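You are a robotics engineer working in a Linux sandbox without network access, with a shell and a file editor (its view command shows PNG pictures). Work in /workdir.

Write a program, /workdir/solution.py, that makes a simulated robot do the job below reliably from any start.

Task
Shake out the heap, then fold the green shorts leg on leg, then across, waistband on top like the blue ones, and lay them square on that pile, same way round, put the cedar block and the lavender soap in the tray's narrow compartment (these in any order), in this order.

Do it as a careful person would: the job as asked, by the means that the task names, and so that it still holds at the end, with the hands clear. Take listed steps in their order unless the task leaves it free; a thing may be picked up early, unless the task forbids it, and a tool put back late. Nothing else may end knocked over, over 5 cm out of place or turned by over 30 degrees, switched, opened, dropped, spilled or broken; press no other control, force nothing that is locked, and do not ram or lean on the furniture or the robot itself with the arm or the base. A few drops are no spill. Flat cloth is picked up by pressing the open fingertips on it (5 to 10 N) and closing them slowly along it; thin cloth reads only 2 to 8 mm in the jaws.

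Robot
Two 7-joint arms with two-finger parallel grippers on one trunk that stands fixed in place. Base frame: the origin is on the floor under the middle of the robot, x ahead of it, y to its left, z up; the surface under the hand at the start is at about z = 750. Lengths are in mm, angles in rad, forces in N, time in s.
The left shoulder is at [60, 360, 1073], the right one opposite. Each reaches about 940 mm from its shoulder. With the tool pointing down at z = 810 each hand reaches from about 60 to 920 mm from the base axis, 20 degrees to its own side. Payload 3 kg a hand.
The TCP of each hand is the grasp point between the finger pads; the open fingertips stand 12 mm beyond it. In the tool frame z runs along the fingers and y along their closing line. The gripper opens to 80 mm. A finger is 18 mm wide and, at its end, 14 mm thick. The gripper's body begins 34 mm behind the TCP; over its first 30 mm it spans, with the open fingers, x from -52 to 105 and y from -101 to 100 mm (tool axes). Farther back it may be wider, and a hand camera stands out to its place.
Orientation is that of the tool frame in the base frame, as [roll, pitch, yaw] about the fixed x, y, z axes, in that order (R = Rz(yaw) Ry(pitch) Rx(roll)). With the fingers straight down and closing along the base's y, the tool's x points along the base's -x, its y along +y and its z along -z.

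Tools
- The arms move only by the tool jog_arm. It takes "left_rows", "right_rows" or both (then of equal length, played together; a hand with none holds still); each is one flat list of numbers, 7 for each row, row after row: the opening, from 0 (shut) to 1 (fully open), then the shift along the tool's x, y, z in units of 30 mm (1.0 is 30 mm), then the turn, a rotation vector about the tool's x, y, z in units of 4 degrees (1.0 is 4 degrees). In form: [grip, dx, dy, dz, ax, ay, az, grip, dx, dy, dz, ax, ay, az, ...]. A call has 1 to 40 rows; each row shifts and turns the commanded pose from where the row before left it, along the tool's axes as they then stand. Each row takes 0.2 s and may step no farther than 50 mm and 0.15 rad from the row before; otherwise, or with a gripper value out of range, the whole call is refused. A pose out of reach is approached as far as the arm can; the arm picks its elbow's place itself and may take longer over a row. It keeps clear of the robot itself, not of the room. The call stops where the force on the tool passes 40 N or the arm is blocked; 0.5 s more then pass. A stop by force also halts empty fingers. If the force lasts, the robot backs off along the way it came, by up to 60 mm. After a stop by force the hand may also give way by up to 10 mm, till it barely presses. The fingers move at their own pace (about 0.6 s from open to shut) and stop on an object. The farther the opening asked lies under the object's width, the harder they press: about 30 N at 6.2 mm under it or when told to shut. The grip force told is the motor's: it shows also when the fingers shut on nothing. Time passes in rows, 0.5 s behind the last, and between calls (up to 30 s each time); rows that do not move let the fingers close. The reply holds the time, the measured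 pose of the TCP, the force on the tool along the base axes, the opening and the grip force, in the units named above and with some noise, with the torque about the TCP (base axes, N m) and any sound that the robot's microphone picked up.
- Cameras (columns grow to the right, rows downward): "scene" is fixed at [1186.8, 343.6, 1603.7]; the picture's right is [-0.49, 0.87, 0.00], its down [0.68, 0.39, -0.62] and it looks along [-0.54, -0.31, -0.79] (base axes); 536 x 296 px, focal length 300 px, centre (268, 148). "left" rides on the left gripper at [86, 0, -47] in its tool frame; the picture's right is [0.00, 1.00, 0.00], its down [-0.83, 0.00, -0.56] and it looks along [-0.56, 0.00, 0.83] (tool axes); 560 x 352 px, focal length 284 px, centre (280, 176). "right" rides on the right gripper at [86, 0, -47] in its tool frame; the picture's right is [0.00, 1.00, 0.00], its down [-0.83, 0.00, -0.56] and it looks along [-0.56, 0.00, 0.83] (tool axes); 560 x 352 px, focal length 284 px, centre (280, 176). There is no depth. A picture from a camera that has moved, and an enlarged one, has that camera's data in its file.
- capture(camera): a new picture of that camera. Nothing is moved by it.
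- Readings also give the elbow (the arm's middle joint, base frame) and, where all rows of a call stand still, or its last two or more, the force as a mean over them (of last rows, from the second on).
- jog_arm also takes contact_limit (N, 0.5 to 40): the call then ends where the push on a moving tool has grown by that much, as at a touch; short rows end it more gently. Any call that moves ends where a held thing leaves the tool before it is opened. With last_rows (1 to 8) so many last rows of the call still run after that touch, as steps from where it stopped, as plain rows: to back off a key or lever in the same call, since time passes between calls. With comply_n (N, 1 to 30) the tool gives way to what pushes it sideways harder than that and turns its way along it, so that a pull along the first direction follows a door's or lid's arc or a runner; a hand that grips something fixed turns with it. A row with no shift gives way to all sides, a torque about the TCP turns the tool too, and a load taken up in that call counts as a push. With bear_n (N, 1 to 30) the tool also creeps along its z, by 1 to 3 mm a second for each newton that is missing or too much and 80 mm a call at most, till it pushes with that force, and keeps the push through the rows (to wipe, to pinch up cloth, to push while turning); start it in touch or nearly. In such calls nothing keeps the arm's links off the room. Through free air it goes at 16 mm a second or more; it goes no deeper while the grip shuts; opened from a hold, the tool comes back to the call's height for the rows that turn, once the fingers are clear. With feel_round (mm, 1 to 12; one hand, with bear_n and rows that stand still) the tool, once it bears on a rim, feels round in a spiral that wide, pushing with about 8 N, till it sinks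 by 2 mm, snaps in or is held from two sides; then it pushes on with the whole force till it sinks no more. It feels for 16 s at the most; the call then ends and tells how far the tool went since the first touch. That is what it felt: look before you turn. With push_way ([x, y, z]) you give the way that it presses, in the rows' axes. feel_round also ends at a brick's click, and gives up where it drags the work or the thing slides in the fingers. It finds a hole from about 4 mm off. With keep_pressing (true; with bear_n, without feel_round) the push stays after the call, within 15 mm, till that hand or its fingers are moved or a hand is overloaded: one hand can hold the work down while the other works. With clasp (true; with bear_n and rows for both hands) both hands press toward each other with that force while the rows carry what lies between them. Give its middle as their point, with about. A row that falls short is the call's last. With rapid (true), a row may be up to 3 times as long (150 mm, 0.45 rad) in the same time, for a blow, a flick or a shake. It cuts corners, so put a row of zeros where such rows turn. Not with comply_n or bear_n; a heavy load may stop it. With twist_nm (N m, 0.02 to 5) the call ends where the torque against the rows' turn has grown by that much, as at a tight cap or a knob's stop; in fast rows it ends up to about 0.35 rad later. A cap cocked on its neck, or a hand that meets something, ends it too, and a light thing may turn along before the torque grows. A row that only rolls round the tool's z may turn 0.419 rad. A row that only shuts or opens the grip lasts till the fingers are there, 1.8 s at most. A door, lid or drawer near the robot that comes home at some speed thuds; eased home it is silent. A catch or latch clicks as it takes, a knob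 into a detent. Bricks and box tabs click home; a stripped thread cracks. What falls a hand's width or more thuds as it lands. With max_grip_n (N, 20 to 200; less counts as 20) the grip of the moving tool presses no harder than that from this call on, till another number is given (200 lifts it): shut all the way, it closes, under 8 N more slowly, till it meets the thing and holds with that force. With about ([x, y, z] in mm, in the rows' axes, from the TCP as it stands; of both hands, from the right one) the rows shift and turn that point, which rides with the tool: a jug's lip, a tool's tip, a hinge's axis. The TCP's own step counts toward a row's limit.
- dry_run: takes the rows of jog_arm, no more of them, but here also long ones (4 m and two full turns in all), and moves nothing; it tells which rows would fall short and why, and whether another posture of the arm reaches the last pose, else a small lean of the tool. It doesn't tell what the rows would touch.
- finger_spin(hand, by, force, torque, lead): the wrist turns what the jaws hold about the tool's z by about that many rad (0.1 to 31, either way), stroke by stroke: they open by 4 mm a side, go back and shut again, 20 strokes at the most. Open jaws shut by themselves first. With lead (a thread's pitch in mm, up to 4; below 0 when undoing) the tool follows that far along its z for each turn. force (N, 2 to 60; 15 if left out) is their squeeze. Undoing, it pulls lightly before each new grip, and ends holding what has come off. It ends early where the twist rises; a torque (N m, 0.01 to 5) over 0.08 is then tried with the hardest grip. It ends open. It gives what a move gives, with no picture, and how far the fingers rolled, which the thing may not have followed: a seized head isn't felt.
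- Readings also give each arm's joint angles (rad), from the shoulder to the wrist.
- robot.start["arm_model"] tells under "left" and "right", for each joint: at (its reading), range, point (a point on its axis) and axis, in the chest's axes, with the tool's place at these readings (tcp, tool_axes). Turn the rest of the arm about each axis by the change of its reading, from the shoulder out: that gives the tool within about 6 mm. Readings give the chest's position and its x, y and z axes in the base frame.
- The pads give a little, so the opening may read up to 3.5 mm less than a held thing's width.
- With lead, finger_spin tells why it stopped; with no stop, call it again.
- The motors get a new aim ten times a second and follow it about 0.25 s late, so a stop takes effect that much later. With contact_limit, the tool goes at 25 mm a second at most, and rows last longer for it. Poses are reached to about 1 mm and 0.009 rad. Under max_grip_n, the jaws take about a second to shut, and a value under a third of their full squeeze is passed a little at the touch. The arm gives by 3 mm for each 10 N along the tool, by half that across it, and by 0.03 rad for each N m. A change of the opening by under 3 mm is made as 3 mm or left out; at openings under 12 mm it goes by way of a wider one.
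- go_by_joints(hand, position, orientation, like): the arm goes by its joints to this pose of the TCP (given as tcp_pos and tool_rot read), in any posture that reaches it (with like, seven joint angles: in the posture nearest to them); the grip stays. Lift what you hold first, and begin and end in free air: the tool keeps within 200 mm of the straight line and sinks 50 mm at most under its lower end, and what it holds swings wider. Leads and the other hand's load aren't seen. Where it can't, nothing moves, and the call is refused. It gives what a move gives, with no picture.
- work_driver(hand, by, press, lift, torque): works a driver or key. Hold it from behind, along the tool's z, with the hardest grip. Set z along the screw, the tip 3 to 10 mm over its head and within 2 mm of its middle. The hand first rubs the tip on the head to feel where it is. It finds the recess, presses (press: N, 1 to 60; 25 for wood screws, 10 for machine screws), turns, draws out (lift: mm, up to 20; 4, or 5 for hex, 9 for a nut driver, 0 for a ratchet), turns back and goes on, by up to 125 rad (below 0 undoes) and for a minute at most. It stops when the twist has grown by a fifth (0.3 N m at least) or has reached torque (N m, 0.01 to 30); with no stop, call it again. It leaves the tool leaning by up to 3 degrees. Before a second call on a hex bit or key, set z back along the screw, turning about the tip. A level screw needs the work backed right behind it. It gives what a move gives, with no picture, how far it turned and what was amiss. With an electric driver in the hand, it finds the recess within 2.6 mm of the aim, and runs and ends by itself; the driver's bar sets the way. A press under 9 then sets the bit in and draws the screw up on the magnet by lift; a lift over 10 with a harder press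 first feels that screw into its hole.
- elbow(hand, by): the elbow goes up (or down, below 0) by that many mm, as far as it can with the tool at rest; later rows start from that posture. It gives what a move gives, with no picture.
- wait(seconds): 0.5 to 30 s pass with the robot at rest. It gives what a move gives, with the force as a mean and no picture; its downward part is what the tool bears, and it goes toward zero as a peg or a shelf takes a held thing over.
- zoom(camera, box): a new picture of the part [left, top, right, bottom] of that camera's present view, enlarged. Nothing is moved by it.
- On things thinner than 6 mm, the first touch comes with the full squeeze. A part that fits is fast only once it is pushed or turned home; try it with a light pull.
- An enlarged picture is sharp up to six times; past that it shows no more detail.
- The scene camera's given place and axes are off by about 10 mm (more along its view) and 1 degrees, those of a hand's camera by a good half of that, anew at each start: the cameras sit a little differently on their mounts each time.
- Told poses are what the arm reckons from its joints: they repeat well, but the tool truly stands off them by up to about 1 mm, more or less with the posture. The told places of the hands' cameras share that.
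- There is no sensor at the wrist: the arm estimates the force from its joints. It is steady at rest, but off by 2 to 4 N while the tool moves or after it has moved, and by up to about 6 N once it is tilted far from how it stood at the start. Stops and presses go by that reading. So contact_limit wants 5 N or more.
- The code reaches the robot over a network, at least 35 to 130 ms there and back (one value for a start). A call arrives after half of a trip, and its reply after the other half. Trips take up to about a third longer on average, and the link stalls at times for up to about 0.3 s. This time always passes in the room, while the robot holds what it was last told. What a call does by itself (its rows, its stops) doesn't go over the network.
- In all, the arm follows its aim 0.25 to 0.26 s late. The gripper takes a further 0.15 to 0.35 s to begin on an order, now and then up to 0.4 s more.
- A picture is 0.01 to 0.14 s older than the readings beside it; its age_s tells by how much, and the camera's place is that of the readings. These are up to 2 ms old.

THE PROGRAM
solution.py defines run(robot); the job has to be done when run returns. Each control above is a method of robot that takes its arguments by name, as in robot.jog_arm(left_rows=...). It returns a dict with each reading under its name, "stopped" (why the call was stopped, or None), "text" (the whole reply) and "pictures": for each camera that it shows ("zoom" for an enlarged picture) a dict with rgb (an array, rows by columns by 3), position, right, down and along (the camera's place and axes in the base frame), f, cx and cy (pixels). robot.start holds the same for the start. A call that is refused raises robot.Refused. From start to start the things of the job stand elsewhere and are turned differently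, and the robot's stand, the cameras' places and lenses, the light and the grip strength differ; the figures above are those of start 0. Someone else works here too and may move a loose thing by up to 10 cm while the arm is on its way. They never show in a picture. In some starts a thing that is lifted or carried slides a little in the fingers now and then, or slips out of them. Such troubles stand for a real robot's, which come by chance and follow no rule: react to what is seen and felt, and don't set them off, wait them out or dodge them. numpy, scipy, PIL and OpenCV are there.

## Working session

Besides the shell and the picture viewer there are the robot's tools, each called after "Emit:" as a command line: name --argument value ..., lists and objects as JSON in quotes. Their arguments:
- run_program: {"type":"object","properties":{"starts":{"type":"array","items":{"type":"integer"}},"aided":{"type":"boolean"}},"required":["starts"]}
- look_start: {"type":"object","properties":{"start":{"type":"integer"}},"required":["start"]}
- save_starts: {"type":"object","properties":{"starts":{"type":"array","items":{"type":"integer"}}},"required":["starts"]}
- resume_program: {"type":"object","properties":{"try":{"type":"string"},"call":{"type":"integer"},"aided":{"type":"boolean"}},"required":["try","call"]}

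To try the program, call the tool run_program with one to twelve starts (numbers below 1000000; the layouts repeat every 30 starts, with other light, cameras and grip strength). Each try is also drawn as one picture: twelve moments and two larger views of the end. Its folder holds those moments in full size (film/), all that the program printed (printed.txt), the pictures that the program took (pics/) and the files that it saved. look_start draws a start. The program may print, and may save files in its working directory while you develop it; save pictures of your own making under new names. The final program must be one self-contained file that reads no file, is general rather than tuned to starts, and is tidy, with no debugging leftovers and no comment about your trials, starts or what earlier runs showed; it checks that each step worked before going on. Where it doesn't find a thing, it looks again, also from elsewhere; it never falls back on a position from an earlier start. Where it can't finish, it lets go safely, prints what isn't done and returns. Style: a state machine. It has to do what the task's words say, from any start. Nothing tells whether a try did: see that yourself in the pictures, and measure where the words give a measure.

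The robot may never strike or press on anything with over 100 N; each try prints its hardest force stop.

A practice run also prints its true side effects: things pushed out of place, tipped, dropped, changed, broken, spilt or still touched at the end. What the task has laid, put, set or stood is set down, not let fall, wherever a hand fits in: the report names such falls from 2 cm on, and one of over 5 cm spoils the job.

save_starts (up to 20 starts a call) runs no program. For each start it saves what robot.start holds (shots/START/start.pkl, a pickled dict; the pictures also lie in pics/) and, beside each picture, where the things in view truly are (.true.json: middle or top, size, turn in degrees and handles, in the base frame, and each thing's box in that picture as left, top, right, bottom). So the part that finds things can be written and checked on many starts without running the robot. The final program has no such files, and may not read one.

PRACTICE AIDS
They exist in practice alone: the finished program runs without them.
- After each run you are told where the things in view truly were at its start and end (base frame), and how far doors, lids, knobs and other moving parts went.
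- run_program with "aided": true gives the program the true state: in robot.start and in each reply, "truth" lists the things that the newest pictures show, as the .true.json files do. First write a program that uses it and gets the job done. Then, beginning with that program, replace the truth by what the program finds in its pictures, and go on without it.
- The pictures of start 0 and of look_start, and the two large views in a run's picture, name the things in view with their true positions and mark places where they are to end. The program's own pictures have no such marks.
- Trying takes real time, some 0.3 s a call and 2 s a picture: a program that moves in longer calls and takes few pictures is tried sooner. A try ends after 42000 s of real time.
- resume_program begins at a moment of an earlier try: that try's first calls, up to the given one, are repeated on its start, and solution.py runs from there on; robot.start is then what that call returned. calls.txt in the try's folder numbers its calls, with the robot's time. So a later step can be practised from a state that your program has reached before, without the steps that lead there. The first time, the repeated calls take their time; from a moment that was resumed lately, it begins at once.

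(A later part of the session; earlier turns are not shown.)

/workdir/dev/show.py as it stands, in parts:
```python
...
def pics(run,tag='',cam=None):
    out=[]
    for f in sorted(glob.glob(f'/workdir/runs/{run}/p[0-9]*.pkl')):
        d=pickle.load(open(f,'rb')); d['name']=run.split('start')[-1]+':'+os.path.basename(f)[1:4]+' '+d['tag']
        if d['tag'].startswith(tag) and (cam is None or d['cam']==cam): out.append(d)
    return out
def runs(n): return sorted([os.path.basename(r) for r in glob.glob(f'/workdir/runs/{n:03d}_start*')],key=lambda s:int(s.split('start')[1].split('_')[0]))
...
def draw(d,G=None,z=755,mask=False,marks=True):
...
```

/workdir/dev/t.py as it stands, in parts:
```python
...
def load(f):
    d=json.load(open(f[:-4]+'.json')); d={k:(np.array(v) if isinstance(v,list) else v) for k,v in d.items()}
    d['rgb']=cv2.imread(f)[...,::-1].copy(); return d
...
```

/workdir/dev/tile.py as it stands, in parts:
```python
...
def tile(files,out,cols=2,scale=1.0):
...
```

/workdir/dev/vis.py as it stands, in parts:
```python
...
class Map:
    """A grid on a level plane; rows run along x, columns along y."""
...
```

```bash
cd /workdir; cat dev/vis.py; cat dev/dbg.py; cat dev/e3.py; cat dev/show.py; cat dev/mk.sh
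```

```text
# ---------------------------------------------------------------- seeing

class Map:
    """A grid on a level plane; rows run along x, columns along y."""

    def __init__(self, x0, x1, y0, y1, cell):
        self.origin, self.cell = np.array([x0, y0], float), float(cell)
        self.xy = np.stack(np.meshgrid(np.arange(x0, x1, cell), np.arange(y0, y1, cell), indexing="ij"), -1)

    def pixels(self, pic, z):
        points = np.concatenate([self.xy, np.full(self.xy.shape[:2] + (1,), z)], -1)
        return (project(pic, points) - 0.5).astype(np.float32)

    def view(self, pic, layer, z, outside=0.0):
        """A layer of the picture as it lies on the plane at height z."""
        pixels = self.pixels(pic, z)
        return cv2.remap(layer, pixels[..., 0], pixels[..., 1], cv2.INTER_LINEAR,
                         borderMode=cv2.BORDER_CONSTANT, borderValue=outside)

    def outline(self, mask):
        contours = cv2.findContours(mask.astype(np.uint8), cv2.RETR_EXTERNAL, cv2.CHAIN_APPROX_NONE)[0]
        return self.origin + max(contours, key=cv2.contourArea)[:, 0, ::-1] * self.cell


def colours(pic):
    """Log ratios green/red and green/blue, and log brightness, each relative to the grey table."""
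    logs = np.log(cv2.GaussianBlur(pic["rgb"].astype(np.float32), (0, 0), 0.7) + 6.0)
    layers = np.dstack([logs[..., 1] - logs[..., 0], logs[..., 1] - logs[..., 2], logs[..., 1]])
    some = layers[::4, ::4].reshape(-1, 3)
    grey = some[(abs(some[:, 0] + 0.02) < 0.1) & (abs(some[:, 1] - 0.06) < 0.12) & (some[:, 2] > 4.4)]
    table = np.median(grey, 0) if len(grey) > 200 else np.array([-0.02, 0.07, 5.0])
    return layers - table.astype(np.float32)


def greenness(layers):
    """Above zero on the green cloth, also in its dark folds."""
    over_red, over_blue, light = np.moveaxis(layers, -1, 0)
    return np.minimum(np.minimum(over_red - 0.05, over_blue + 0.02),
                      0.5 * (over_red + over_blue) - 0.07 - 0.05 * np.clip(light + 0.3, -0.4, 0.6))


def largest(mask):
    labels, count = ndimage.label(mask)
    if count == 0:
        return mask
    return labels == 1 + np.argmax(ndimage.sum(mask, labels, np.arange(1, count + 1)))


def cloth_mask(grid, pic, z):
    green = grid.view(pic, greenness(colours(pic)), z, -1.0) > 0
    green = cv2.morphologyEx(green.astype(np.uint8), cv2.MORPH_OPEN, np.ones((3, 3), np.uint8))
    green = cv2.morphologyEx(green, cv2.MORPH_CLOSE, np.ones((5, 5), np.uint8))
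    return ndimage.binary_fill_holes(largest(green > 0))

import time as _time, pickle as _pickle
_T0=_time.time(); _LOG=open('log.txt','w'); _DATA=[]
def dlog(*a):
    print(*a,file=_LOG,flush=True)
_call=Arms.call
def _logged(self,name,**k):
    r=_call(self,name,**k)
    self.n=getattr(self,'n',0)+1
    extra=[l for l in r['text'].split('\n') if not l.startswith(('left_','right_','chest','clock','left joints','right joints','pictures'))]
    t=truth(r) or {}
    if name in('capture','zoom'):
        for c,p in r['pictures'].items():
            _pickle.dump({'pic':p,'cam':k['camera'],'truth':r.get('truth'),'tcp':{h:(self.pos(h),self.rot(h),self.gap(h)) for h in HANDS},'tag':getattr(self,'tag','')},open(f'p{self.n:03d}.pkl','wb'))
        dlog(f"[{self.n}] {name} {k['camera']} {getattr(self,'tag','')}")
    else:
        f=lambda v:' '.join(f'{x:.0f}' for x in v)
        dlog(f"[{self.n} {r.get('clock',0):.1f}s {_time.time()-_T0:.0f}r] {getattr(self,'tag','')} "+' '.join(f"{h[0].upper()}({f(self.pos(h))}) g{self.gap(h)} f({f(self.force(h))})" for h in HANDS),'|',' / '.join(f(c) for c in t.get('own_corners',[])+[t.get('neck',[])]),t.get('lies_open',''),t.get('top_z',''),' '.join(extra)[:400])
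    return r
Arms.call=_logged
def truth(r,name='green shorts'):
    for x in r.get('truth') or []:
        if x['name']==name: return x
def variant(robot,n):
    return int(abs(robot.start['left_tcp_pos'][0]*10+robot.start['right_tcp_pos'][1]*30))%n

def grasp_pose(hand, xy, closing, yaw_now, freedom=0.15):
    best=None
    for off in (0,10,-10,20,-20,30,-30,45,-45,60,-60,75,-75,90):
        for flip in (90,-90):
            yaw=wrist_yaw(hand,at(xy,0),closing+off+flip)
            for lean in (0,8,-8,15,-15,22,-22,30,-30,35,-35):
                if lean>15: continue
                tilt=direction(yaw)*lean
                pos=at(xy,TABLE_Z+TIP); rot=orientation(yaw,tilt)
                s,roll=wrist_state(hand,pos,rot)
                if s>WRIST_REACH or not -195<roll<105: continue
                cost=abs(off)*freedom*4+abs(lean)+abs(yaw-yaw_now)*0.1
                if best is None or cost<best[0]: best=cost,yaw,tilt
    return best and best[1:]

def pinch(A,grasps,opening,n):
    """grasps: hand -> (xy,yaw,tilt)"""
    ways={}
    for h,(xy,yaw,tilt) in grasps.items():
        z=orientation(yaw,tilt)[:,2]; tip=at(xy,TABLE_Z+4+9*np.hypot(*z[:2]))
        ways[h]=[Way(tip-z*TIP+UP*100,yaw,tilt,opening)]
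    A.move(ways,step=90)
    A.move({h:Way(w[0].pos-UP*95) for h,w in ways.items()},step=32)
    A.play({h:[(*A.aim[h],opening)]*3+[(*A.aim[h],g) for g in np.linspace(opening,0,n+1)[1:]] for h in grasps},bear_n=7)
    if A.last['stopped']:
        A.play({h:[(*A.aim[h],0.)]*2 for h in grasps})

def shake(A,hands,d,n=2):
    tr={}
    for h in hands:
        p,R=A.aim[h]; tr[h]=[(p+d,R,0),(p+d,R,0),(p,R,0),(p,R,0)]*n
    A.play(tr,rapid=True)

GRID=Map(250,1130,-350,620,2)
def find_tip(A,h):
    pic=A.picture(h); m=cloth_mask(GRID,pic,TABLE_Z+8)
    P=GRID.xy[m]; s=P[:,1]*SIDE[h]; top=np.percentile(s,99.9)
    t=P[s>=top].mean(0); near=P[np.linalg.norm(P-t,axis=1)<60]
    u=unit(t-near.mean(0)); near=P[np.linalg.norm(P-t,axis=1)<35]
    g=t-unit(t-near.mean(0))*22
    dlog('tip',h,t.round(),g.round(),round(heading(u)))
    return g,heading(u)

def looks(A,tag):
    A.tag=tag
    A.move({'left':[Way(A.aim['left'][0]+UP*90),Way([620,450,1200],-90,np.zeros(2),1.)],'right':[Way(A.aim['right'][0]+UP*90),Way([600,-130,1200],90,np.zeros(2),1.)]},step=100)
    A.picture('left');A.picture('right');A.picture('scene')
    p,R=camera_pose(np.array([620,150,1280.]),[620,150,750],-90); yaw,tilt=yaw_and_tilt('left',p,R)
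    A.move({'left':Way(p,yaw,tilt),'right':Way([500,-330,1100])},step=100)
    A.picture('left')
    for b in ([120,0,400,176],[160,130,440,306]): A.zoom('left',b)

def mock_setup(r):
    r.truth[0]['own_corners']=[[400,-100,751],[400,450,751],[790,0,751],[790,380,751]]; r.truth[0]['neck']=[790,190,751]

def run(robot):
    A=Arms(robot); v=variant(robot,12); Z=np.zeros(2); n=(2,4,6)[v%3]
    dlog('variant',v)
    A.tag='start'
    A.move({'left':Way([540,330,1080],-90),'right':Way([500,-260,1080],90)},step=100)
    h='left'; count=3 if v%2 else 4
    for i in range(count):
        A.tag=f'hand{i}'
        g,u=find_tip(A,h)
        c=np.clip(wrap(u+90,180),-35,35)
        pinch(A,{h:(g,*grasp_pose(h,g,c,-90*SIDE[h]))},0.75,n)
        t=truth(A.last)
        if t: dlog('NEAREST',np.linalg.norm(np.array(t['own_corners'])-A.pos(h),axis=1).round(),A.gap(h))
        if i==count-1: break
        o=OTHER[h]; s=SIDE[h]
        y0=-20 if h=='left' else 170
        if i: A.move({o:Way(grip=1.)})
        A.move({h:[Way(A.aim[h][0]+UP*120),Way([500,y0,1460],-90*s,Z)],o:[Way(),Way([500,-260 if o=='right' else 420,1080],90*s,Z)]},step=75)
        shake(A,[h],np.array([0,0,-100.]),1)
        A.move({h:[Way([500,y0+20*s,1380]),Way([500,y0+330*s,1090])]})
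        h=o
    A.tag='HH'
    A.move({'left':[Way(A.aim['left'][0]+UP*100),Way([700,430,1290],-90,Z),Way([760,470,1290])],'right':[Way(A.aim['right'][0]+UP*30),Way([700,-100,1290],90,Z),Way([760,-130,1290])]},step=60)
    shake(A,HANDS,np.array([-100.,0,0]),2)
    A.picture('scene')
    A.move({'left':[Way([760,470,1230]),Way([350,470,820])],'right':[Way([760,-130,1230]),Way([350,-130,820])]})
    A.move({k:Way(grip=.8) for k in HANDS})
    looks(A,'lookHH')
    t=truth(A.last); C=np.array(t['own_corners'])[:,:2]; N=np.array(t['neck'][:2])
    W=sorted(C[2:],key=lambda p:-p[1]); gr={}
    if np.linalg.norm(W[0]-W[1])<220: return
    body=np.array(t['centre'][:2])
    for k,w in zip(HANDS,W):
        e=unit(N-w); d=left_of(e); d*=np.sign(d@(body-N)); g=w+e*28+d*8
        p=grasp_pose(k,g,heading(d),-90*SIDE[k])
        if p is None: dlog('unreachable',k,g); return
        gr[k]=(g,*p)
    dlog(gr); A.tag='WW'
    A.move({'left':Way([600,380,1050],-90,Z)},step=100)
    pinch(A,gr,0.7,n)
    yw={k:gr[k][1]-wrap(heading(W[0]-W[1])-90) for k in HANDS}
    half=168
    x0,x1=(830,380) if v//2%2 else (370,800)
    A.move({k:[Way(A.aim[k][0]+UP*100),Way([(x0+600)/2,180+half*SIDE[k],1300],yw[k],Z)] for k in HANDS},step=60)
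    shake(A,HANDS,np.array([-110.,0,0]),2)
    A.picture('scene')
    A.move({k:[Way([x0,180+half*SIDE[k],1280]),Way([x0,180+half*SIDE[k],1220]),Way([x1,180+half*SIDE[k],785])] for k in HANDS})
    A.move({k:Way(grip=.8) for k in HANDS})
    looks(A,'lookWW')
import sys,pickle,glob,os;sys.path.insert(0,'/workdir/dev')
from tile import tile
exec(open('/workdir/dev/core.py').read()); exec(open('/workdir/dev/vis.py').read())
def pics(run,tag='',cam=None):
    out=[]
    for f in sorted(glob.glob(f'/workdir/runs/{run}/p[0-9]*.pkl')):
        d=pickle.load(open(f,'rb')); d['name']=run.split('start')[-1]+':'+os.path.basename(f)[1:4]+' '+d['tag']
        if d['tag'].startswith(tag) and (cam is None or d['cam']==cam): out.append(d)
    return out
def runs(n): return sorted([os.path.basename(r) for r in glob.glob(f'/workdir/runs/{n:03d}_start*')],key=lambda s:int(s.split('start')[1].split('_')[0]))
def shorts(d):
    for x in d['truth'] or []:
        if x['name']=='green shorts': return x
def draw(d,G=None,z=755,mask=False,marks=True):
    p=d['pic']; im=(G.view(p,p['rgb'],z) if G else p['rgb'])[...,::-1].copy()
    if mask and G:
        m=cloth_mask(G,p,z); cv2.drawContours(im,cv2.findContours(m.astype('u1'),cv2.RETR_LIST,cv2.CHAIN_APPROX_NONE)[0],-1,(0,0,255),1)
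    t=shorts(d)
    if t and marks:
        for n,c in zip('HHWWN',t['own_corners']+[t['neck']]):
            uv=project(p,c)
            if G: uv=((unproject(p,uv,z)[:2]-G.origin)/G.cell)[::-1]
            if np.abs(uv).max()>1e4: continue
            u,v=uv.round().astype(int); cv2.circle(im,(u,v),2,(255,0,255),-1); cv2.putText(im,n,(u+3,v-3),0,.4,(255,255,0),1)
    cv2.putText(im,d['name']+(f" {t['lies_open']}" if t else ''),(3,12),0,.42,(0,255,255),1)
    return im
#!/bin/bash
cd /workdir; cat "$@" > solution.py; python3 -m py_compile solution.py
```

View /workdir/start0/pics/000_scene.png

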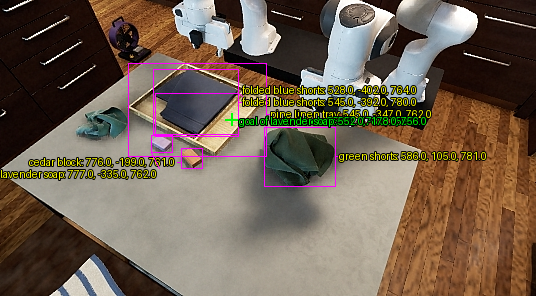

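```bash
cd /workdir; ls shots/0 shots/0/pics 2>/dev/null; cat shots/0/pics/000_scene.true.json 2>/dev/null | python3 -c "import sys,json; [print(x) for x in json.load(sys.stdin)]" ; cat dev/mock.py; cat runs/006_start0/log.txt | cut -c1-330 | head -70
```

```text
shots/0:
pics
start.pkl

shots/0/pics:
000_left.json
000_left.png
000_left.true.json
000_right.json
000_right.png
000_right.true.json
000_scene.json
000_scene.png
000_scene.true.json
time_s
things
import sys,pickle,numpy as np,cv2,json,os,importlib.util
from scipy.spatial.transform import Rotation as Rot
class Refused(Exception): pass
class Mock:
    Refused=Refused
    def __init__(s,start=1,render=None):
        s.start=pickle.load(open(f'/workdir/shots/{start}/start.pkl','rb')); s.m=s.start['arm_model']
        s.truth=json.load(open(f'/workdir/shots/{start}/pics/000_scene.true.json'))['things']; s.start['truth']=s.truth
        s.q={h:np.array(s.m[h]['at']) for h in s.m}; s.clock=0; s.g={h:80. for h in s.m}; s.render=render
        s.cmd={h:s.fk(h,s.q[h])[:2] for h in s.m}; s.n=0
    def fk(s,h,q):
        m=s.m[h]; R=np.eye(3); t=np.zeros(3); ax=[];pt=[]
        for i in range(7):
            a=np.array(m['axis'][i]); p=np.array(m['point'][i]); ax.append(R@a); pt.append(R@p+t)
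            Q=Rot.from_rotvec(a/np.linalg.norm(a)*(q[i]-m['at'][i])).as_matrix(); t=t+R@(p-Q@p); R=R@Q
        p=R@np.array(m['tcp'])+t; T=Rot.from_matrix(R@np.array(m['tool_axes']).T).as_matrix()
        J=np.array([np.r_[np.cross(a,p-b),a*300] for a,b in zip(ax,pt)]).T
        return p+[0,0,1073],T,J,pt
    def ik(s,h,p,R):
        q=s.q[h].copy(); lo,hi=np.array(s.m[h]['range']).T; lo=lo.copy(); lo[3]=0.55
        for it in range(25):
            P,T,J,_=s.fk(h,q); e=np.r_[p-P,Rot.from_matrix(R@T.T).as_rotvec()*300]
            if it>2 and np.abs(e).max()<.2: break
            Ji=J.T@np.linalg.inv(J@J.T+100*np.eye(6)); n=np.zeros(7); n[2]=-.05*q[2]*(it<3)
            q=np.clip(q+np.clip(Ji@e+(np.eye(7)-Ji@J)@n,-.2,.2),lo,hi)
        s.q[h]=q; return np.linalg.norm(e[:3]),np.linalg.norm(e[3:])/300
    def reply(s):
        r={'stopped':None,'text':'','pictures':{},'clock':s.clock,'truth':s.truth}
        for h in s.m:
            p,R=s.fk(h,s.q[h])[:2]
            r.update({h+'_tcp_pos':p.tolist(),h+'_tool_rot':Rot.from_matrix(R).as_euler('xyz').tolist(),h+'_finger_gap':round(max(s.g[h],4),1),h+'_force':[0,0,0],h+'_gripper_force':0,h+'_joint angles':s.q[h].tolist()})
        return r
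    def jog_arm(s,left_rows=None,right_rows=None,**k):
        s.n+=1; rows={h:np.array(r).reshape(-1,7) for h,r in (('left',left_rows),('right',right_rows)) if r is not None}
        n={len(r) for r in rows.values()}; assert len(n)==1; n=n.pop(); assert 1<=n<=40
        lim=3 if k.get('rapid') else 1; worst={}; near=1e9
        for i in range(n):
            for h,r in rows.items():
                g,d,w=r[i,0],r[i,1:4]*30,r[i,4:]*np.radians(4)
                assert 0<=g<=1 and np.linalg.norm(d)<=50*lim and np.linalg.norm(w)<=.15*lim,(h,i,g,d,w)
                p,R=s.cmd[h]; s.cmd[h]=(p+R@d,R@Rot.from_rotvec(w).as_matrix()); s.g[h]=g*80
                e=s.ik(h,*s.cmd[h])
                if e[0]>3 or e[1]>.03: worst[h]=(i,n,np.round(e,2),s.cmd[h][0].round(),s.q[h].round(2))
            near=min(near,s.clearance())
        if worst: print('call',s.n,'SHORT',worst)
        if near<15: print('call',s.n,'NEAR',round(near))
        for h in worst: s.cmd[h]=s.fk(h,s.q[h])[:2]
        s.clock+=n*.2+.6; return s.reply()
    def clearance(s):
        B={}
        for h in s.m:
            p,R,_,pt=s.fk(h,s.q[h]); pt=[x+[0,0,1073] for x in pt]
            b=[(pt[3]+(pt[4]-pt[3])*t,60) for t in np.linspace(0,1,6)]+[(p-R[:,2]*z,50) for z in (130,170,210,260)]+[(p+R@[0,y,-65],33) for y in (-70,-35,0,35,70)]+[(p+R@[80,0,-55],28),(p,10)]
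            B[h]=(np.array([x[0] for x in b]),np.array([x[1] for x in b]))
        return (np.linalg.norm(B['left'][0][:,None]-B['right'][0][None],axis=2)-B['left'][1][:,None]-B['right'][1][None]).min()
    def wait(s,seconds): s.n+=1; s.clock+=seconds; return s.reply()
    def cam(s,c):
        if c=='scene': return dict(s.start['pictures']['scene'])
        p,R=s.fk(c,s.q[c])[:2]
        return dict(position=p+R@[86,0,-47],right=R@[0,1,0],down=R@[-.8268,0,-.5625],along=R@[-.5625,0,.8268],f=283.5,cx=280.,cy=176.,rgb=np.zeros((352,560,3),np.uint8))
    def draw(s,pic):
        src=s.render(s) if s.render else s.start['pictures']['scene']
        H,W=pic['rgb'].shape[:2]; u,v=np.meshgrid(np.arange(W)+.5,np.arange(H)+.5)
        d=((u-pic['cx'])[...,None]*pic['right']+(v-pic['cy'])[...,None]*pic['down'])/pic['f']+pic['along']
        P=pic['position']+d*((750-pic['position'][2])/np.minimum(d[...,2:],-1e-3))-src['position']; z=np.maximum(P@src['along'],1)
        pic['rgb']=cv2.remap(src['rgb'],(src['cx']+src['f']*(P@src['right'])/z-.5).astype('f'),(src['cy']+src['f']*(P@src['down'])/z-.5).astype('f'),cv2.INTER_LINEAR)
        return pic
    def capture(s,camera):
        s.n+=1; r=s.reply(); r['pictures']={camera:s.draw(s.cam(camera))}; return r
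    def zoom(s,camera,box):
        s.n+=1; p=s.cam(camera); H,W=p['rgb'].shape[:2]; k=min(W/(box[2]-box[0]),H/(box[3]-box[1]))
        p['cx']=W/2+(p['cx']-(box[0]+box[2])/2)*k; p['cy']=H/2+(p['cy']-(box[1]+box[3])/2)*k; p['f']*=k
        r=s.reply(); r['pictures']={'zoom':s.draw(p)}; return r
def load_solution():
    os.makedirs('/tmp/mock',exist_ok=True); os.chdir('/tmp/mock')
    sp=importlib.util.spec_from_file_location('solution','/workdir/solution.py'); m=importlib.util.module_from_spec(sp); sp.loader.exec_module(m); return m
if __name__=='__main__':
    m=load_solution()
    for st in sys.argv[1:]:
        r=Mock(int(st))
        if hasattr(m,'mock_setup'): m.mock_setup(r)
        m.run(r); print('clock',r.clock,'calls',r.n)
variant 8
[1 1.8s 2r] start L(540 329 1080) g80.1 f(0 -1 1) R(500 -260 1080) g80.1 f(-1 0 -1) | 633 90 751 / 623 213 751 / 514 226 755 / 488 66 752 / 561 175 751 0.19 861.0 
[2] capture left hand0
tip left [574. 233.] [574. 211.] 86
[3 3.2s 4r] hand0 L(574 211 866) g60.1 f(-2 -0 1) R(500 -260 1081) g80.1 f(-1 1 2) | 633 90 751 / 623 213 751 / 514 226 755 / 488 66 752 / 561 175 751 0.19 861.0 
[4 4.4s 25r] hand0 L(574 211 771) g60.1 f(-0 0 2) R(500 -260 1080) g80.1 f(-0 1 1) | 633 90 751 / 620 213 751 / 514 226 752 / 488 66 752 / 561 175 751 0.19 863.0 
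[5 8.8s 194r] hand0 L(575 211 770) g7.3 f(0 -1 9) R(500 -260 1080) g80.1 f(0 1 0) | 633 90 751 / 603 214 751 / 516 227 752 / 488 66 752 / 561 174 751 0.18 862.0 
NEAREST [135.  34.  64. 170.] 7.3
[6 11.8s 296r] hand0 L(499 -21 1456) g4.2 f(-1 -1 -2) R(500 -260 1080) g80.1 f(-0 -0 0) | 545 -64 843 / 524 -21 1405 / 540 -7 1057 / 501 -194 892 / 422 -68 982 0.13 1457.0 
[7 13.6s 344r] hand0 L(499 -21 1455) g4.2 f(0 0 -2) R(500 -260 1080) g80.1 f(0 0 1) | 561 35 846 / 526 -19 1405 / 530 23 1059 / 474 -88 873 / 392 11 991 0.11 1456.0 
[8 17.6s 456r] hand0 L(500 309 1086) g4.2 f(-0 -0 -0) R(500 -260 1080) g80.1 f(0 -0 1) | 558 73 751 / 513 323 1032 / 502 284 757 / 465 -62 757 / 440 122 752 0.26 1087.0 
[9] capture right hand1
tip right [472. -53.] [477. -31.] -107
[10 19.3s 507r] hand1 L(500 309 1087) g4.2 f(-1 -0 -1) R(477 -32 866) g60.1 f(1 1 0) | 558 73 751 / 513 323 1033 / 502 284 757 / 465 -62 757 / 440 122 752 0.26 1087.0 
[11 20.5s 541r] hand1 L(500 308 1087) g4.2 f(-1 -0 -1) R(477 -32 772) g60.1 f(1 1 -0) | 558 73 751 / 513 322 1033 / 502 284 757 / 466 -64 754 / 440 122 752 0.26 1087.0 
[12 23.9s 647r] hand1 L(500 308 1086) g4.2 f(-0 -1 -1) R(478 -31 766) g3.1 f(-0 -1 7) | 558 73 751 / 513 322 1033 / 489 282 758 / 449 -54 762 / 439 118 752 0.25 1087.0 
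NEAREST [132. 444. 313.  37.] 3.1
[13 26.1s 724r] hand1 L(500 310 1086) g79.6 f(-0 -0 0) R(478 -31 766) g3.1 f(-0 -1 8) | 558 73 751 / 501 371 752 / 490 283 753 / 449 -54 762 / 438 118 752 0.34 807.0 
[14 28.9s 800r] hand1 L(500 419 1077) g79.6 f(0 -1 1) R(502 168 1456) g3.1 f(2 0 -3) | 514 296 1011 / 492 281 855 / 550 101 1154 / 507 131 1422 / 583 110 1239 0.12 1464.0 
[15 30.7s 841r] hand1 L(500 419 1077) g79.6 f(-1 -0 1) R(502 168 1457) g3.1 f(1 1 -4) | 539 265 1005 / 492 279 856 / 507 86 1155 / 499 130 1423 / 540 81 1234 0.13 1465.0 
[16 34.1s 916r] hand1 L(500 419 1077) g79.6 f(-0 -0 0) R(500 -161 1087) g3.1 f(0 1 -2) | 589 -44 752 / 518 222 753 / 388 -168 784 / 472 -189 1065 / 442 -215 870 0.35 1092.0 
[17] capture left hand2
tip left [496. 229.] [492. 208.] 82
[18 35.7s 956r] hand2 L(490 208 862) g59.5 f(0 -1 0) R(500 -161 1086) g3.1 f(-2 2 -2) | 589 -44 752 / 518 222 753 / 389 -168 785 / 472 -188 1065 / 441 -216 870 0.35 1092.0 
[19 36.9s 987r] hand2 L(492 208 767) g59.5 f(-1 0 3) R(500 -161 1087) g3.1 f(-0 2 -2) | 589 -44 752 / 518 223 751 / 389 -168 785 / 472 -188 1065 / 441 -215 870 0.35 1092.0 
[20 41.1s 1100r] hand2 L(492 207 767) g4.7 f(-1 -2 5) R(500 -161 1087) g3.1 f(-0 2 -2) | 589 -44 752 / 511 224 751 / 387 -168 784 / 472 -188 1065 / 440 -215 870 0.33 1092.0 
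NEAREST [270.  30. 390. 495.] 4.7
[21 42.9s 1160r] hand2 L(492 207 767) g4.7 f(-1 -2 5) R(500 -161 1087) g79.8 f(-1 1 -0) | 590 -45 752 / 511 224 751 / 383 -166 779 / 441 -272 791 / 450 -229 782 0.38 828.0 
[22 46.0s 1267r] hand2 L(499 -18 1459) g4.4 f(-1 -0 -2) R(500 -260 1077) g79.8 f(-1 -0 0) | 503 -92 870 / 521 -6 1441 / 461 -2 1085 / 514 -235 927 / 423 -111 1013 0.15 1472.0 
[23 47.8s 1316r] hand2 L(500 -18 1458) g4.4 f(-1 -0 -2) R(500 -261 1077) g79.8 f(-1 0 1) | 503 0 864 / 521 -5 1439 / 526 47 1093 / 460 -118 895 / 433 8 1008 0.12 1470.0 
[24 51.8s 1426r] hand2 L(499 310 1087) g4.2 f(-1 -0 -0) R(500 -260 1077) g79.8 f(-1 1 0) | 477 53 752 / 517 326 1066 / 469 255 752 / 455 -71 752 / 444 102 751 0.25 1098.0 
[25] capture right hand3
tip right [454. -66.] [465. -46.] -122
[26 53.5s 1468r] hand3 L(499 311 1087) g4.2 f(-0 0 -1) R(464 -47 863) g59.8 f(-1 -1 1) | 477 53 752 / 517 327 1066 / 469 255 752 / 455 -71 752 / 444 102 751 0.25 1097.0 
[27 54.7s 1494r] hand3 L(499 310 1087) g4.2 f(-0 -0 -1) R(464 -46 769) g59.8 f(-2 1 2) | 477 53 752 / 516 325 1066 / 469 255 752 / 457 -74 751 / 444 102 751 0.25 1098.0 
[28 62.9s 1723r] hand3 L(499 310 1087) g4.2 f(-1 -0 -1) R(466 -47 765) g8.8 f(1 -0 7) | 477 53 752 / 517 325 1066 / 469 255 752 / 441 -64 752 / 444 102 751 0.25 1097.0 
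NEAREST [101. 481. 302.  33.] 8.8
[29 66.4s 1835r] HH L(759 471 1287) g3.9 f(-1 -4 -1) R(759 -130 1286) g3.1 f(0 4 -2) | 856 88 903 / 781 488 1266 / 721 106 1075 / 758 -137 1233 / 771 3 1091 0.22 1300.0 
[30 69.7s 1920r] HH L(761 470 1286) g3.9 f(0 -5 -0) R(760 -130 1286) g3.1 f(1 5 -2) | 738 62 880 / 783 487 1266 / 652 105 1103 / 749 -138 1235 / 705 2 1100 0.2 1299.0 
[31] capture scene HH
[32 73.6s 2025r] HH L(349 469 818) g3.9 f(1 -4 -0) R(350 -128 819) g3.1 f(-1 3 -0) | 727 71 754 / 367 486 793 / 445 100 751 / 381 -138 781 / 458 10 752 0.57 832.0 
[33 75.9s 2082r] HH L(349 470 817) g64.2 f(-1 -1 -1) R(349 -130 818) g64.5 f(-1 1 0) | 723 67 758 / 350 499 759 / 445 100 751 / 350 -121 752 / 458 10 752 0.58 793.0 
[34 77.9s 2107r] lookHH L(619 452 1197) g80.1 f(-1 -0 -1) R(600 -132 1198) g80.1 f(1 0 -0) | 723 67 758 / 350 499 759 / 445 100 751 / 350 -121 752 / 458 10 752 0.58 793.0 
[35] capture left lookHH
[36] capture right lookHH
[37] capture scene lookHH
[38 79.8s 2111r] lookHH L(619 104 1189) g80.1 f(1 -1 0) R(499 -334 1097) g80.1 f(-0 -0 0) | 723 67 758 / 350 499 759 / 445 100 751 / 350 -121 752 / 458 10 752 0.58 793.0 
[39] capture left lookHH
[40] zoom left lookHH
[41] zoom left lookHH
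{'left': (array([441.0850745 ,  71.14391991]), -81.78079075110094, array([ 0., -0.])), 'right': (array([361.63864127, -94.3065171 ]), 50.49689250573556, array([0., 0.]))}
[42 81.7s 2115r] WW L(599 380 1047) g80.1 f(0 -1 0) R(500 -332 1097) g80.1 f(0 0 -0) | 723 67 758 / 350 499 759 / 445 100 751 / 350 -121 752 / 458 10 752 0.58 793.0 
[43 84.1s 2117r] WW L(442 72 864) g55.9 f(-1 -1 1) R(360 -95 864) g55.9 f(-1 0 -1) | 723 67 758 / 350 499 759 / 445 100 751 / 350 -121 752 / 458 10 752 0.58 793.0 
[44 85.5s 2133r] WW L(443 73 785) g55.9 f(1 1 0) R(361 -94 786) g55.4 f(-0 1 1) | 722 68 759 / 350 499 759 / 445 100 751 / 349 -121 752 / 457 9 752 0.58 792.0 stops so far: 1, the hardest at 88 N stopped in row 3 (right hand): the force on the tool passed its limit at 88 N (the readings are from after the stop); the commanded po
[45 93.7s 2370r] WW L(442 72 767) g2.6 f(-2 -2 7) R(361 -93 767) g1.8 f(0 -1 7) | 721 69 762 / 350 499 759 / 445 101 751 / 350 -116 752 / 458 9 752 0.57 792.0 stops so far: 1, the hardest at 88 N
[46 96.3s 2433r] WW L(474 272 1179) g0.0 f(-1 0 -1) R(453 -14 1178) g1.8 f(0 0 -0) | 427 -101 798 / 409 316 755 / 432 -77 769 / 389 -3 1121 / 411 -35 932 0.22 1169.0 stops so far: 1, the hardest at 88 N stopped in row 9 (left hand): the held thing left the tool; the commanded pose is now the measured one
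[47 98.5s 2482r] WW L(474 272 1177) g0.0 f(-0 1 -0) R(456 -16 1176) g1.8 f(1 0 -4) | 427 -60 785 / 409 298 755 / 458 -22 760 / 396 -22 1115 / 431 -24 928 0.21 1168.0 stops so far: 1, the hardest at 88 N
[48] capture scene WW
[49 103.4s 2590r] WW L(800 349 785) g0.0 f(-0 -0 0) R(799 12 785) g1.8 f(-1 -0 1) | 468 -108 752 / 422 286 753 / 419 10 798 / 773 -52 762 / 583 -37 759 0.39 818.0 stops so far: 1, the hardest at 88 N
[50 104.8s 2625r] WW L(800 349 785) g63.7 f(0 -1 0) R(800 12 786) g63.4 f(-0 -0 1) | 468 -108 752 / 422 286 753 / 418 11 797 / 771 -49 763 / 582 -38 759 0.4 817.0 stops so far: 1, the hardest at 88 N
[51 106.6s 2649r] lookWW L(620 451 1198) g79.8 f(0 -1 -1) R(601 -129 1198) g79.6 f(1 -0 -1) | 468 -108 752 / 422 286 753 / 418 11 797 / 771 -49 763 / 582 -38 759 0.4 817.0 stops so far: 1, the hardest at 88 N
[52] capture left lookWW
[53] capture right lookWW
[54] capture scene lookWW
[55 109.2s 2653r] lookWW L(620 109 1193) g79.8 f(0 -0 1) R(500 -327 1100) g79.6 f(0 1 0) | 468 -108 752 / 422 286 753 / 418 11 797 / 771 -49 763 / 582 -38 759 0.4 817.0 stops so far: 1, the hardest at 88 N
[56] capture left lookWW
[57] zoom left lookWW
[58] zoom left lookWW
```

```bash
cd /workdir; cat > dev/v1.py <<'E'
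exec(open('/workdir/dev/show.py').read())
G=Map(200,1130,-330,640,2.4)
ims=[]
for r in runs(6):
    for tag in('lookHH','lookWW'):
        ps=pics(r,tag,'scene')
        if ps: ims.append(draw(ps[0],G))
print(len(ims))
cv2.imwrite('/workdir/dev/v.png',tile(ims,5))
E
python3 dev/v1.py; cat dev/tile.py
```

```text
19
import sys,cv2,numpy as np,os
def tile(files,out,cols=2,scale=1.0):
    ims=[]
    for f in files:
        im=cv2.imread(f) if isinstance(f,str) else f
        if scale!=1: im=cv2.resize(im,None,fx=scale,fy=scale,interpolation=cv2.INTER_AREA if scale<1 else cv2.INTER_CUBIC)
        im=im.copy()
        if isinstance(f,str): cv2.putText(im,os.path.basename(f)[:-4],(4,14),0,0.45,(0,255,255),1)
        ims.append(im)
    H=max(i.shape[0] for i in ims);W=max(i.shape[1] for i in ims)
    ims=[np.pad(i,((0,H-i.shape[0]),(0,W-i.shape[1]),(0,0))) for i in ims]
    while len(ims)%cols: ims.append(np.zeros_like(ims[0]))
    cv2.imwrite(out,np.vstack([np.hstack(ims[i:i+cols]) for i in range(0,len(ims),cols)]))
if __name__=='__main__':
    tile(sys.argv[4:],sys.argv[1],int(sys.argv[2]),float(sys.argv[3]))Traceback (most recent call last):
  File "/workdir/dev/v1.py", line 9, in <module>
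    cv2.imwrite('/workdir/dev/v.png',tile(ims,5))
                                     ~~~~^^^^^^^
  File "/workdir/dev/tile.py", line 13, in tile
    cv2.imwrite(out,np.vstack([np.hstack(ims[i:i+cols]) for i in range(0,len(ims),cols)]))
    ~~~~~~~~~~~^^^^^^^^^^^^^^^^^^^^^^^^^^^^^^^^^^^^^^^^^^^^^^^^^^^^^^^^^^^^^^^^^^^^^^^^^^^
cv2.error: OpenCV(4.12.0) :-1: error: (-5:Bad argument) in function 'imwrite'
> Overload resolution failed:
>  - Expected 'filename' to be a str or path-like object
>  - Expected 'filename' to be a str or path-like object
```

```bash
cd /workdir; sed -i "s#cv2.imwrite('/workdir/dev/v.png',tile(ims,5))#tile(ims,'/workdir/dev/v.png',5)#" dev/v1.py; python3 dev/v1.py; python3 -c "
import json
for x in json.load(open('shots/0/pics/000_scene.true.json'))['things']: print(x)"
```

```text
19
{'name': 'green shorts', 'centre': [586.0, 105.0, 781.0], 'corners': [[692.0, 53.0, 800.0], [626.0, 227.0, 752.0], [456.0, 164.0, 761.0], [541.0, -20.0, 758.0]], 'top_z': 861.0, 'own_corners': [[633.0, 90.0, 751.0], [623.0, 213.0, 751.0], [514.0, 226.0, 755.0], [488.0, 66.0, 752.0]], 'lies_open': 0.19, 'neck': [561.0, 175.0, 751.0], 'box': [264, 127, 335, 186]}
{'name': 'cedar block', 'centre': [776.0, -199.0, 761.0], 'size': [70.0, 40.0, 22.0], 'yaw': -108.0, 'tilt': 0, 'foot_top_z': [750.0, 772.0], 'box': [181, 148, 202, 168]}
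{'name': "tray's narrow compartment", 'top': [552.0, -178.0, 756.0], 'size': [86.0, 324.0], 'yaw': -92.0}
{'name': 'lavender soap', 'centre': [777.0, -335.0, 762.0], 'size': [66.0, 42.0, 24.0], 'yaw': -93.0, 'tilt': 0, 'foot_top_z': [750.0, 774.0], 'box': [151, 135, 172, 152]}
{'name': 'folded blue shorts', 'centre': [545.0, -392.0, 780.0], 'size': [317.0, 278.0, 16.0], 'yaw': -92.0, 'tilt': 0, 'foot_top_z': [772.0, 788.0], 'box': [153, 69, 238, 134]}
{'name': 'pine linen tray', 'centre': [545.0, -347.0, 762.0], 'size': [440.0, 340.0, 24.0], 'yaw': -92.0, 'tilt': 0, 'foot_top_z': [750.0, 774.0], 'box': [128, 63, 266, 156]}
{'name': 'folded blue shorts', 'centre': [528.0, -402.0, 764.0], 'size': [317.0, 278.0, 16.0], 'yaw': -93.0, 'tilt': 0, 'foot_top_z': [753.0, 774.0], 'box': [155, 93, 238, 136]}
```

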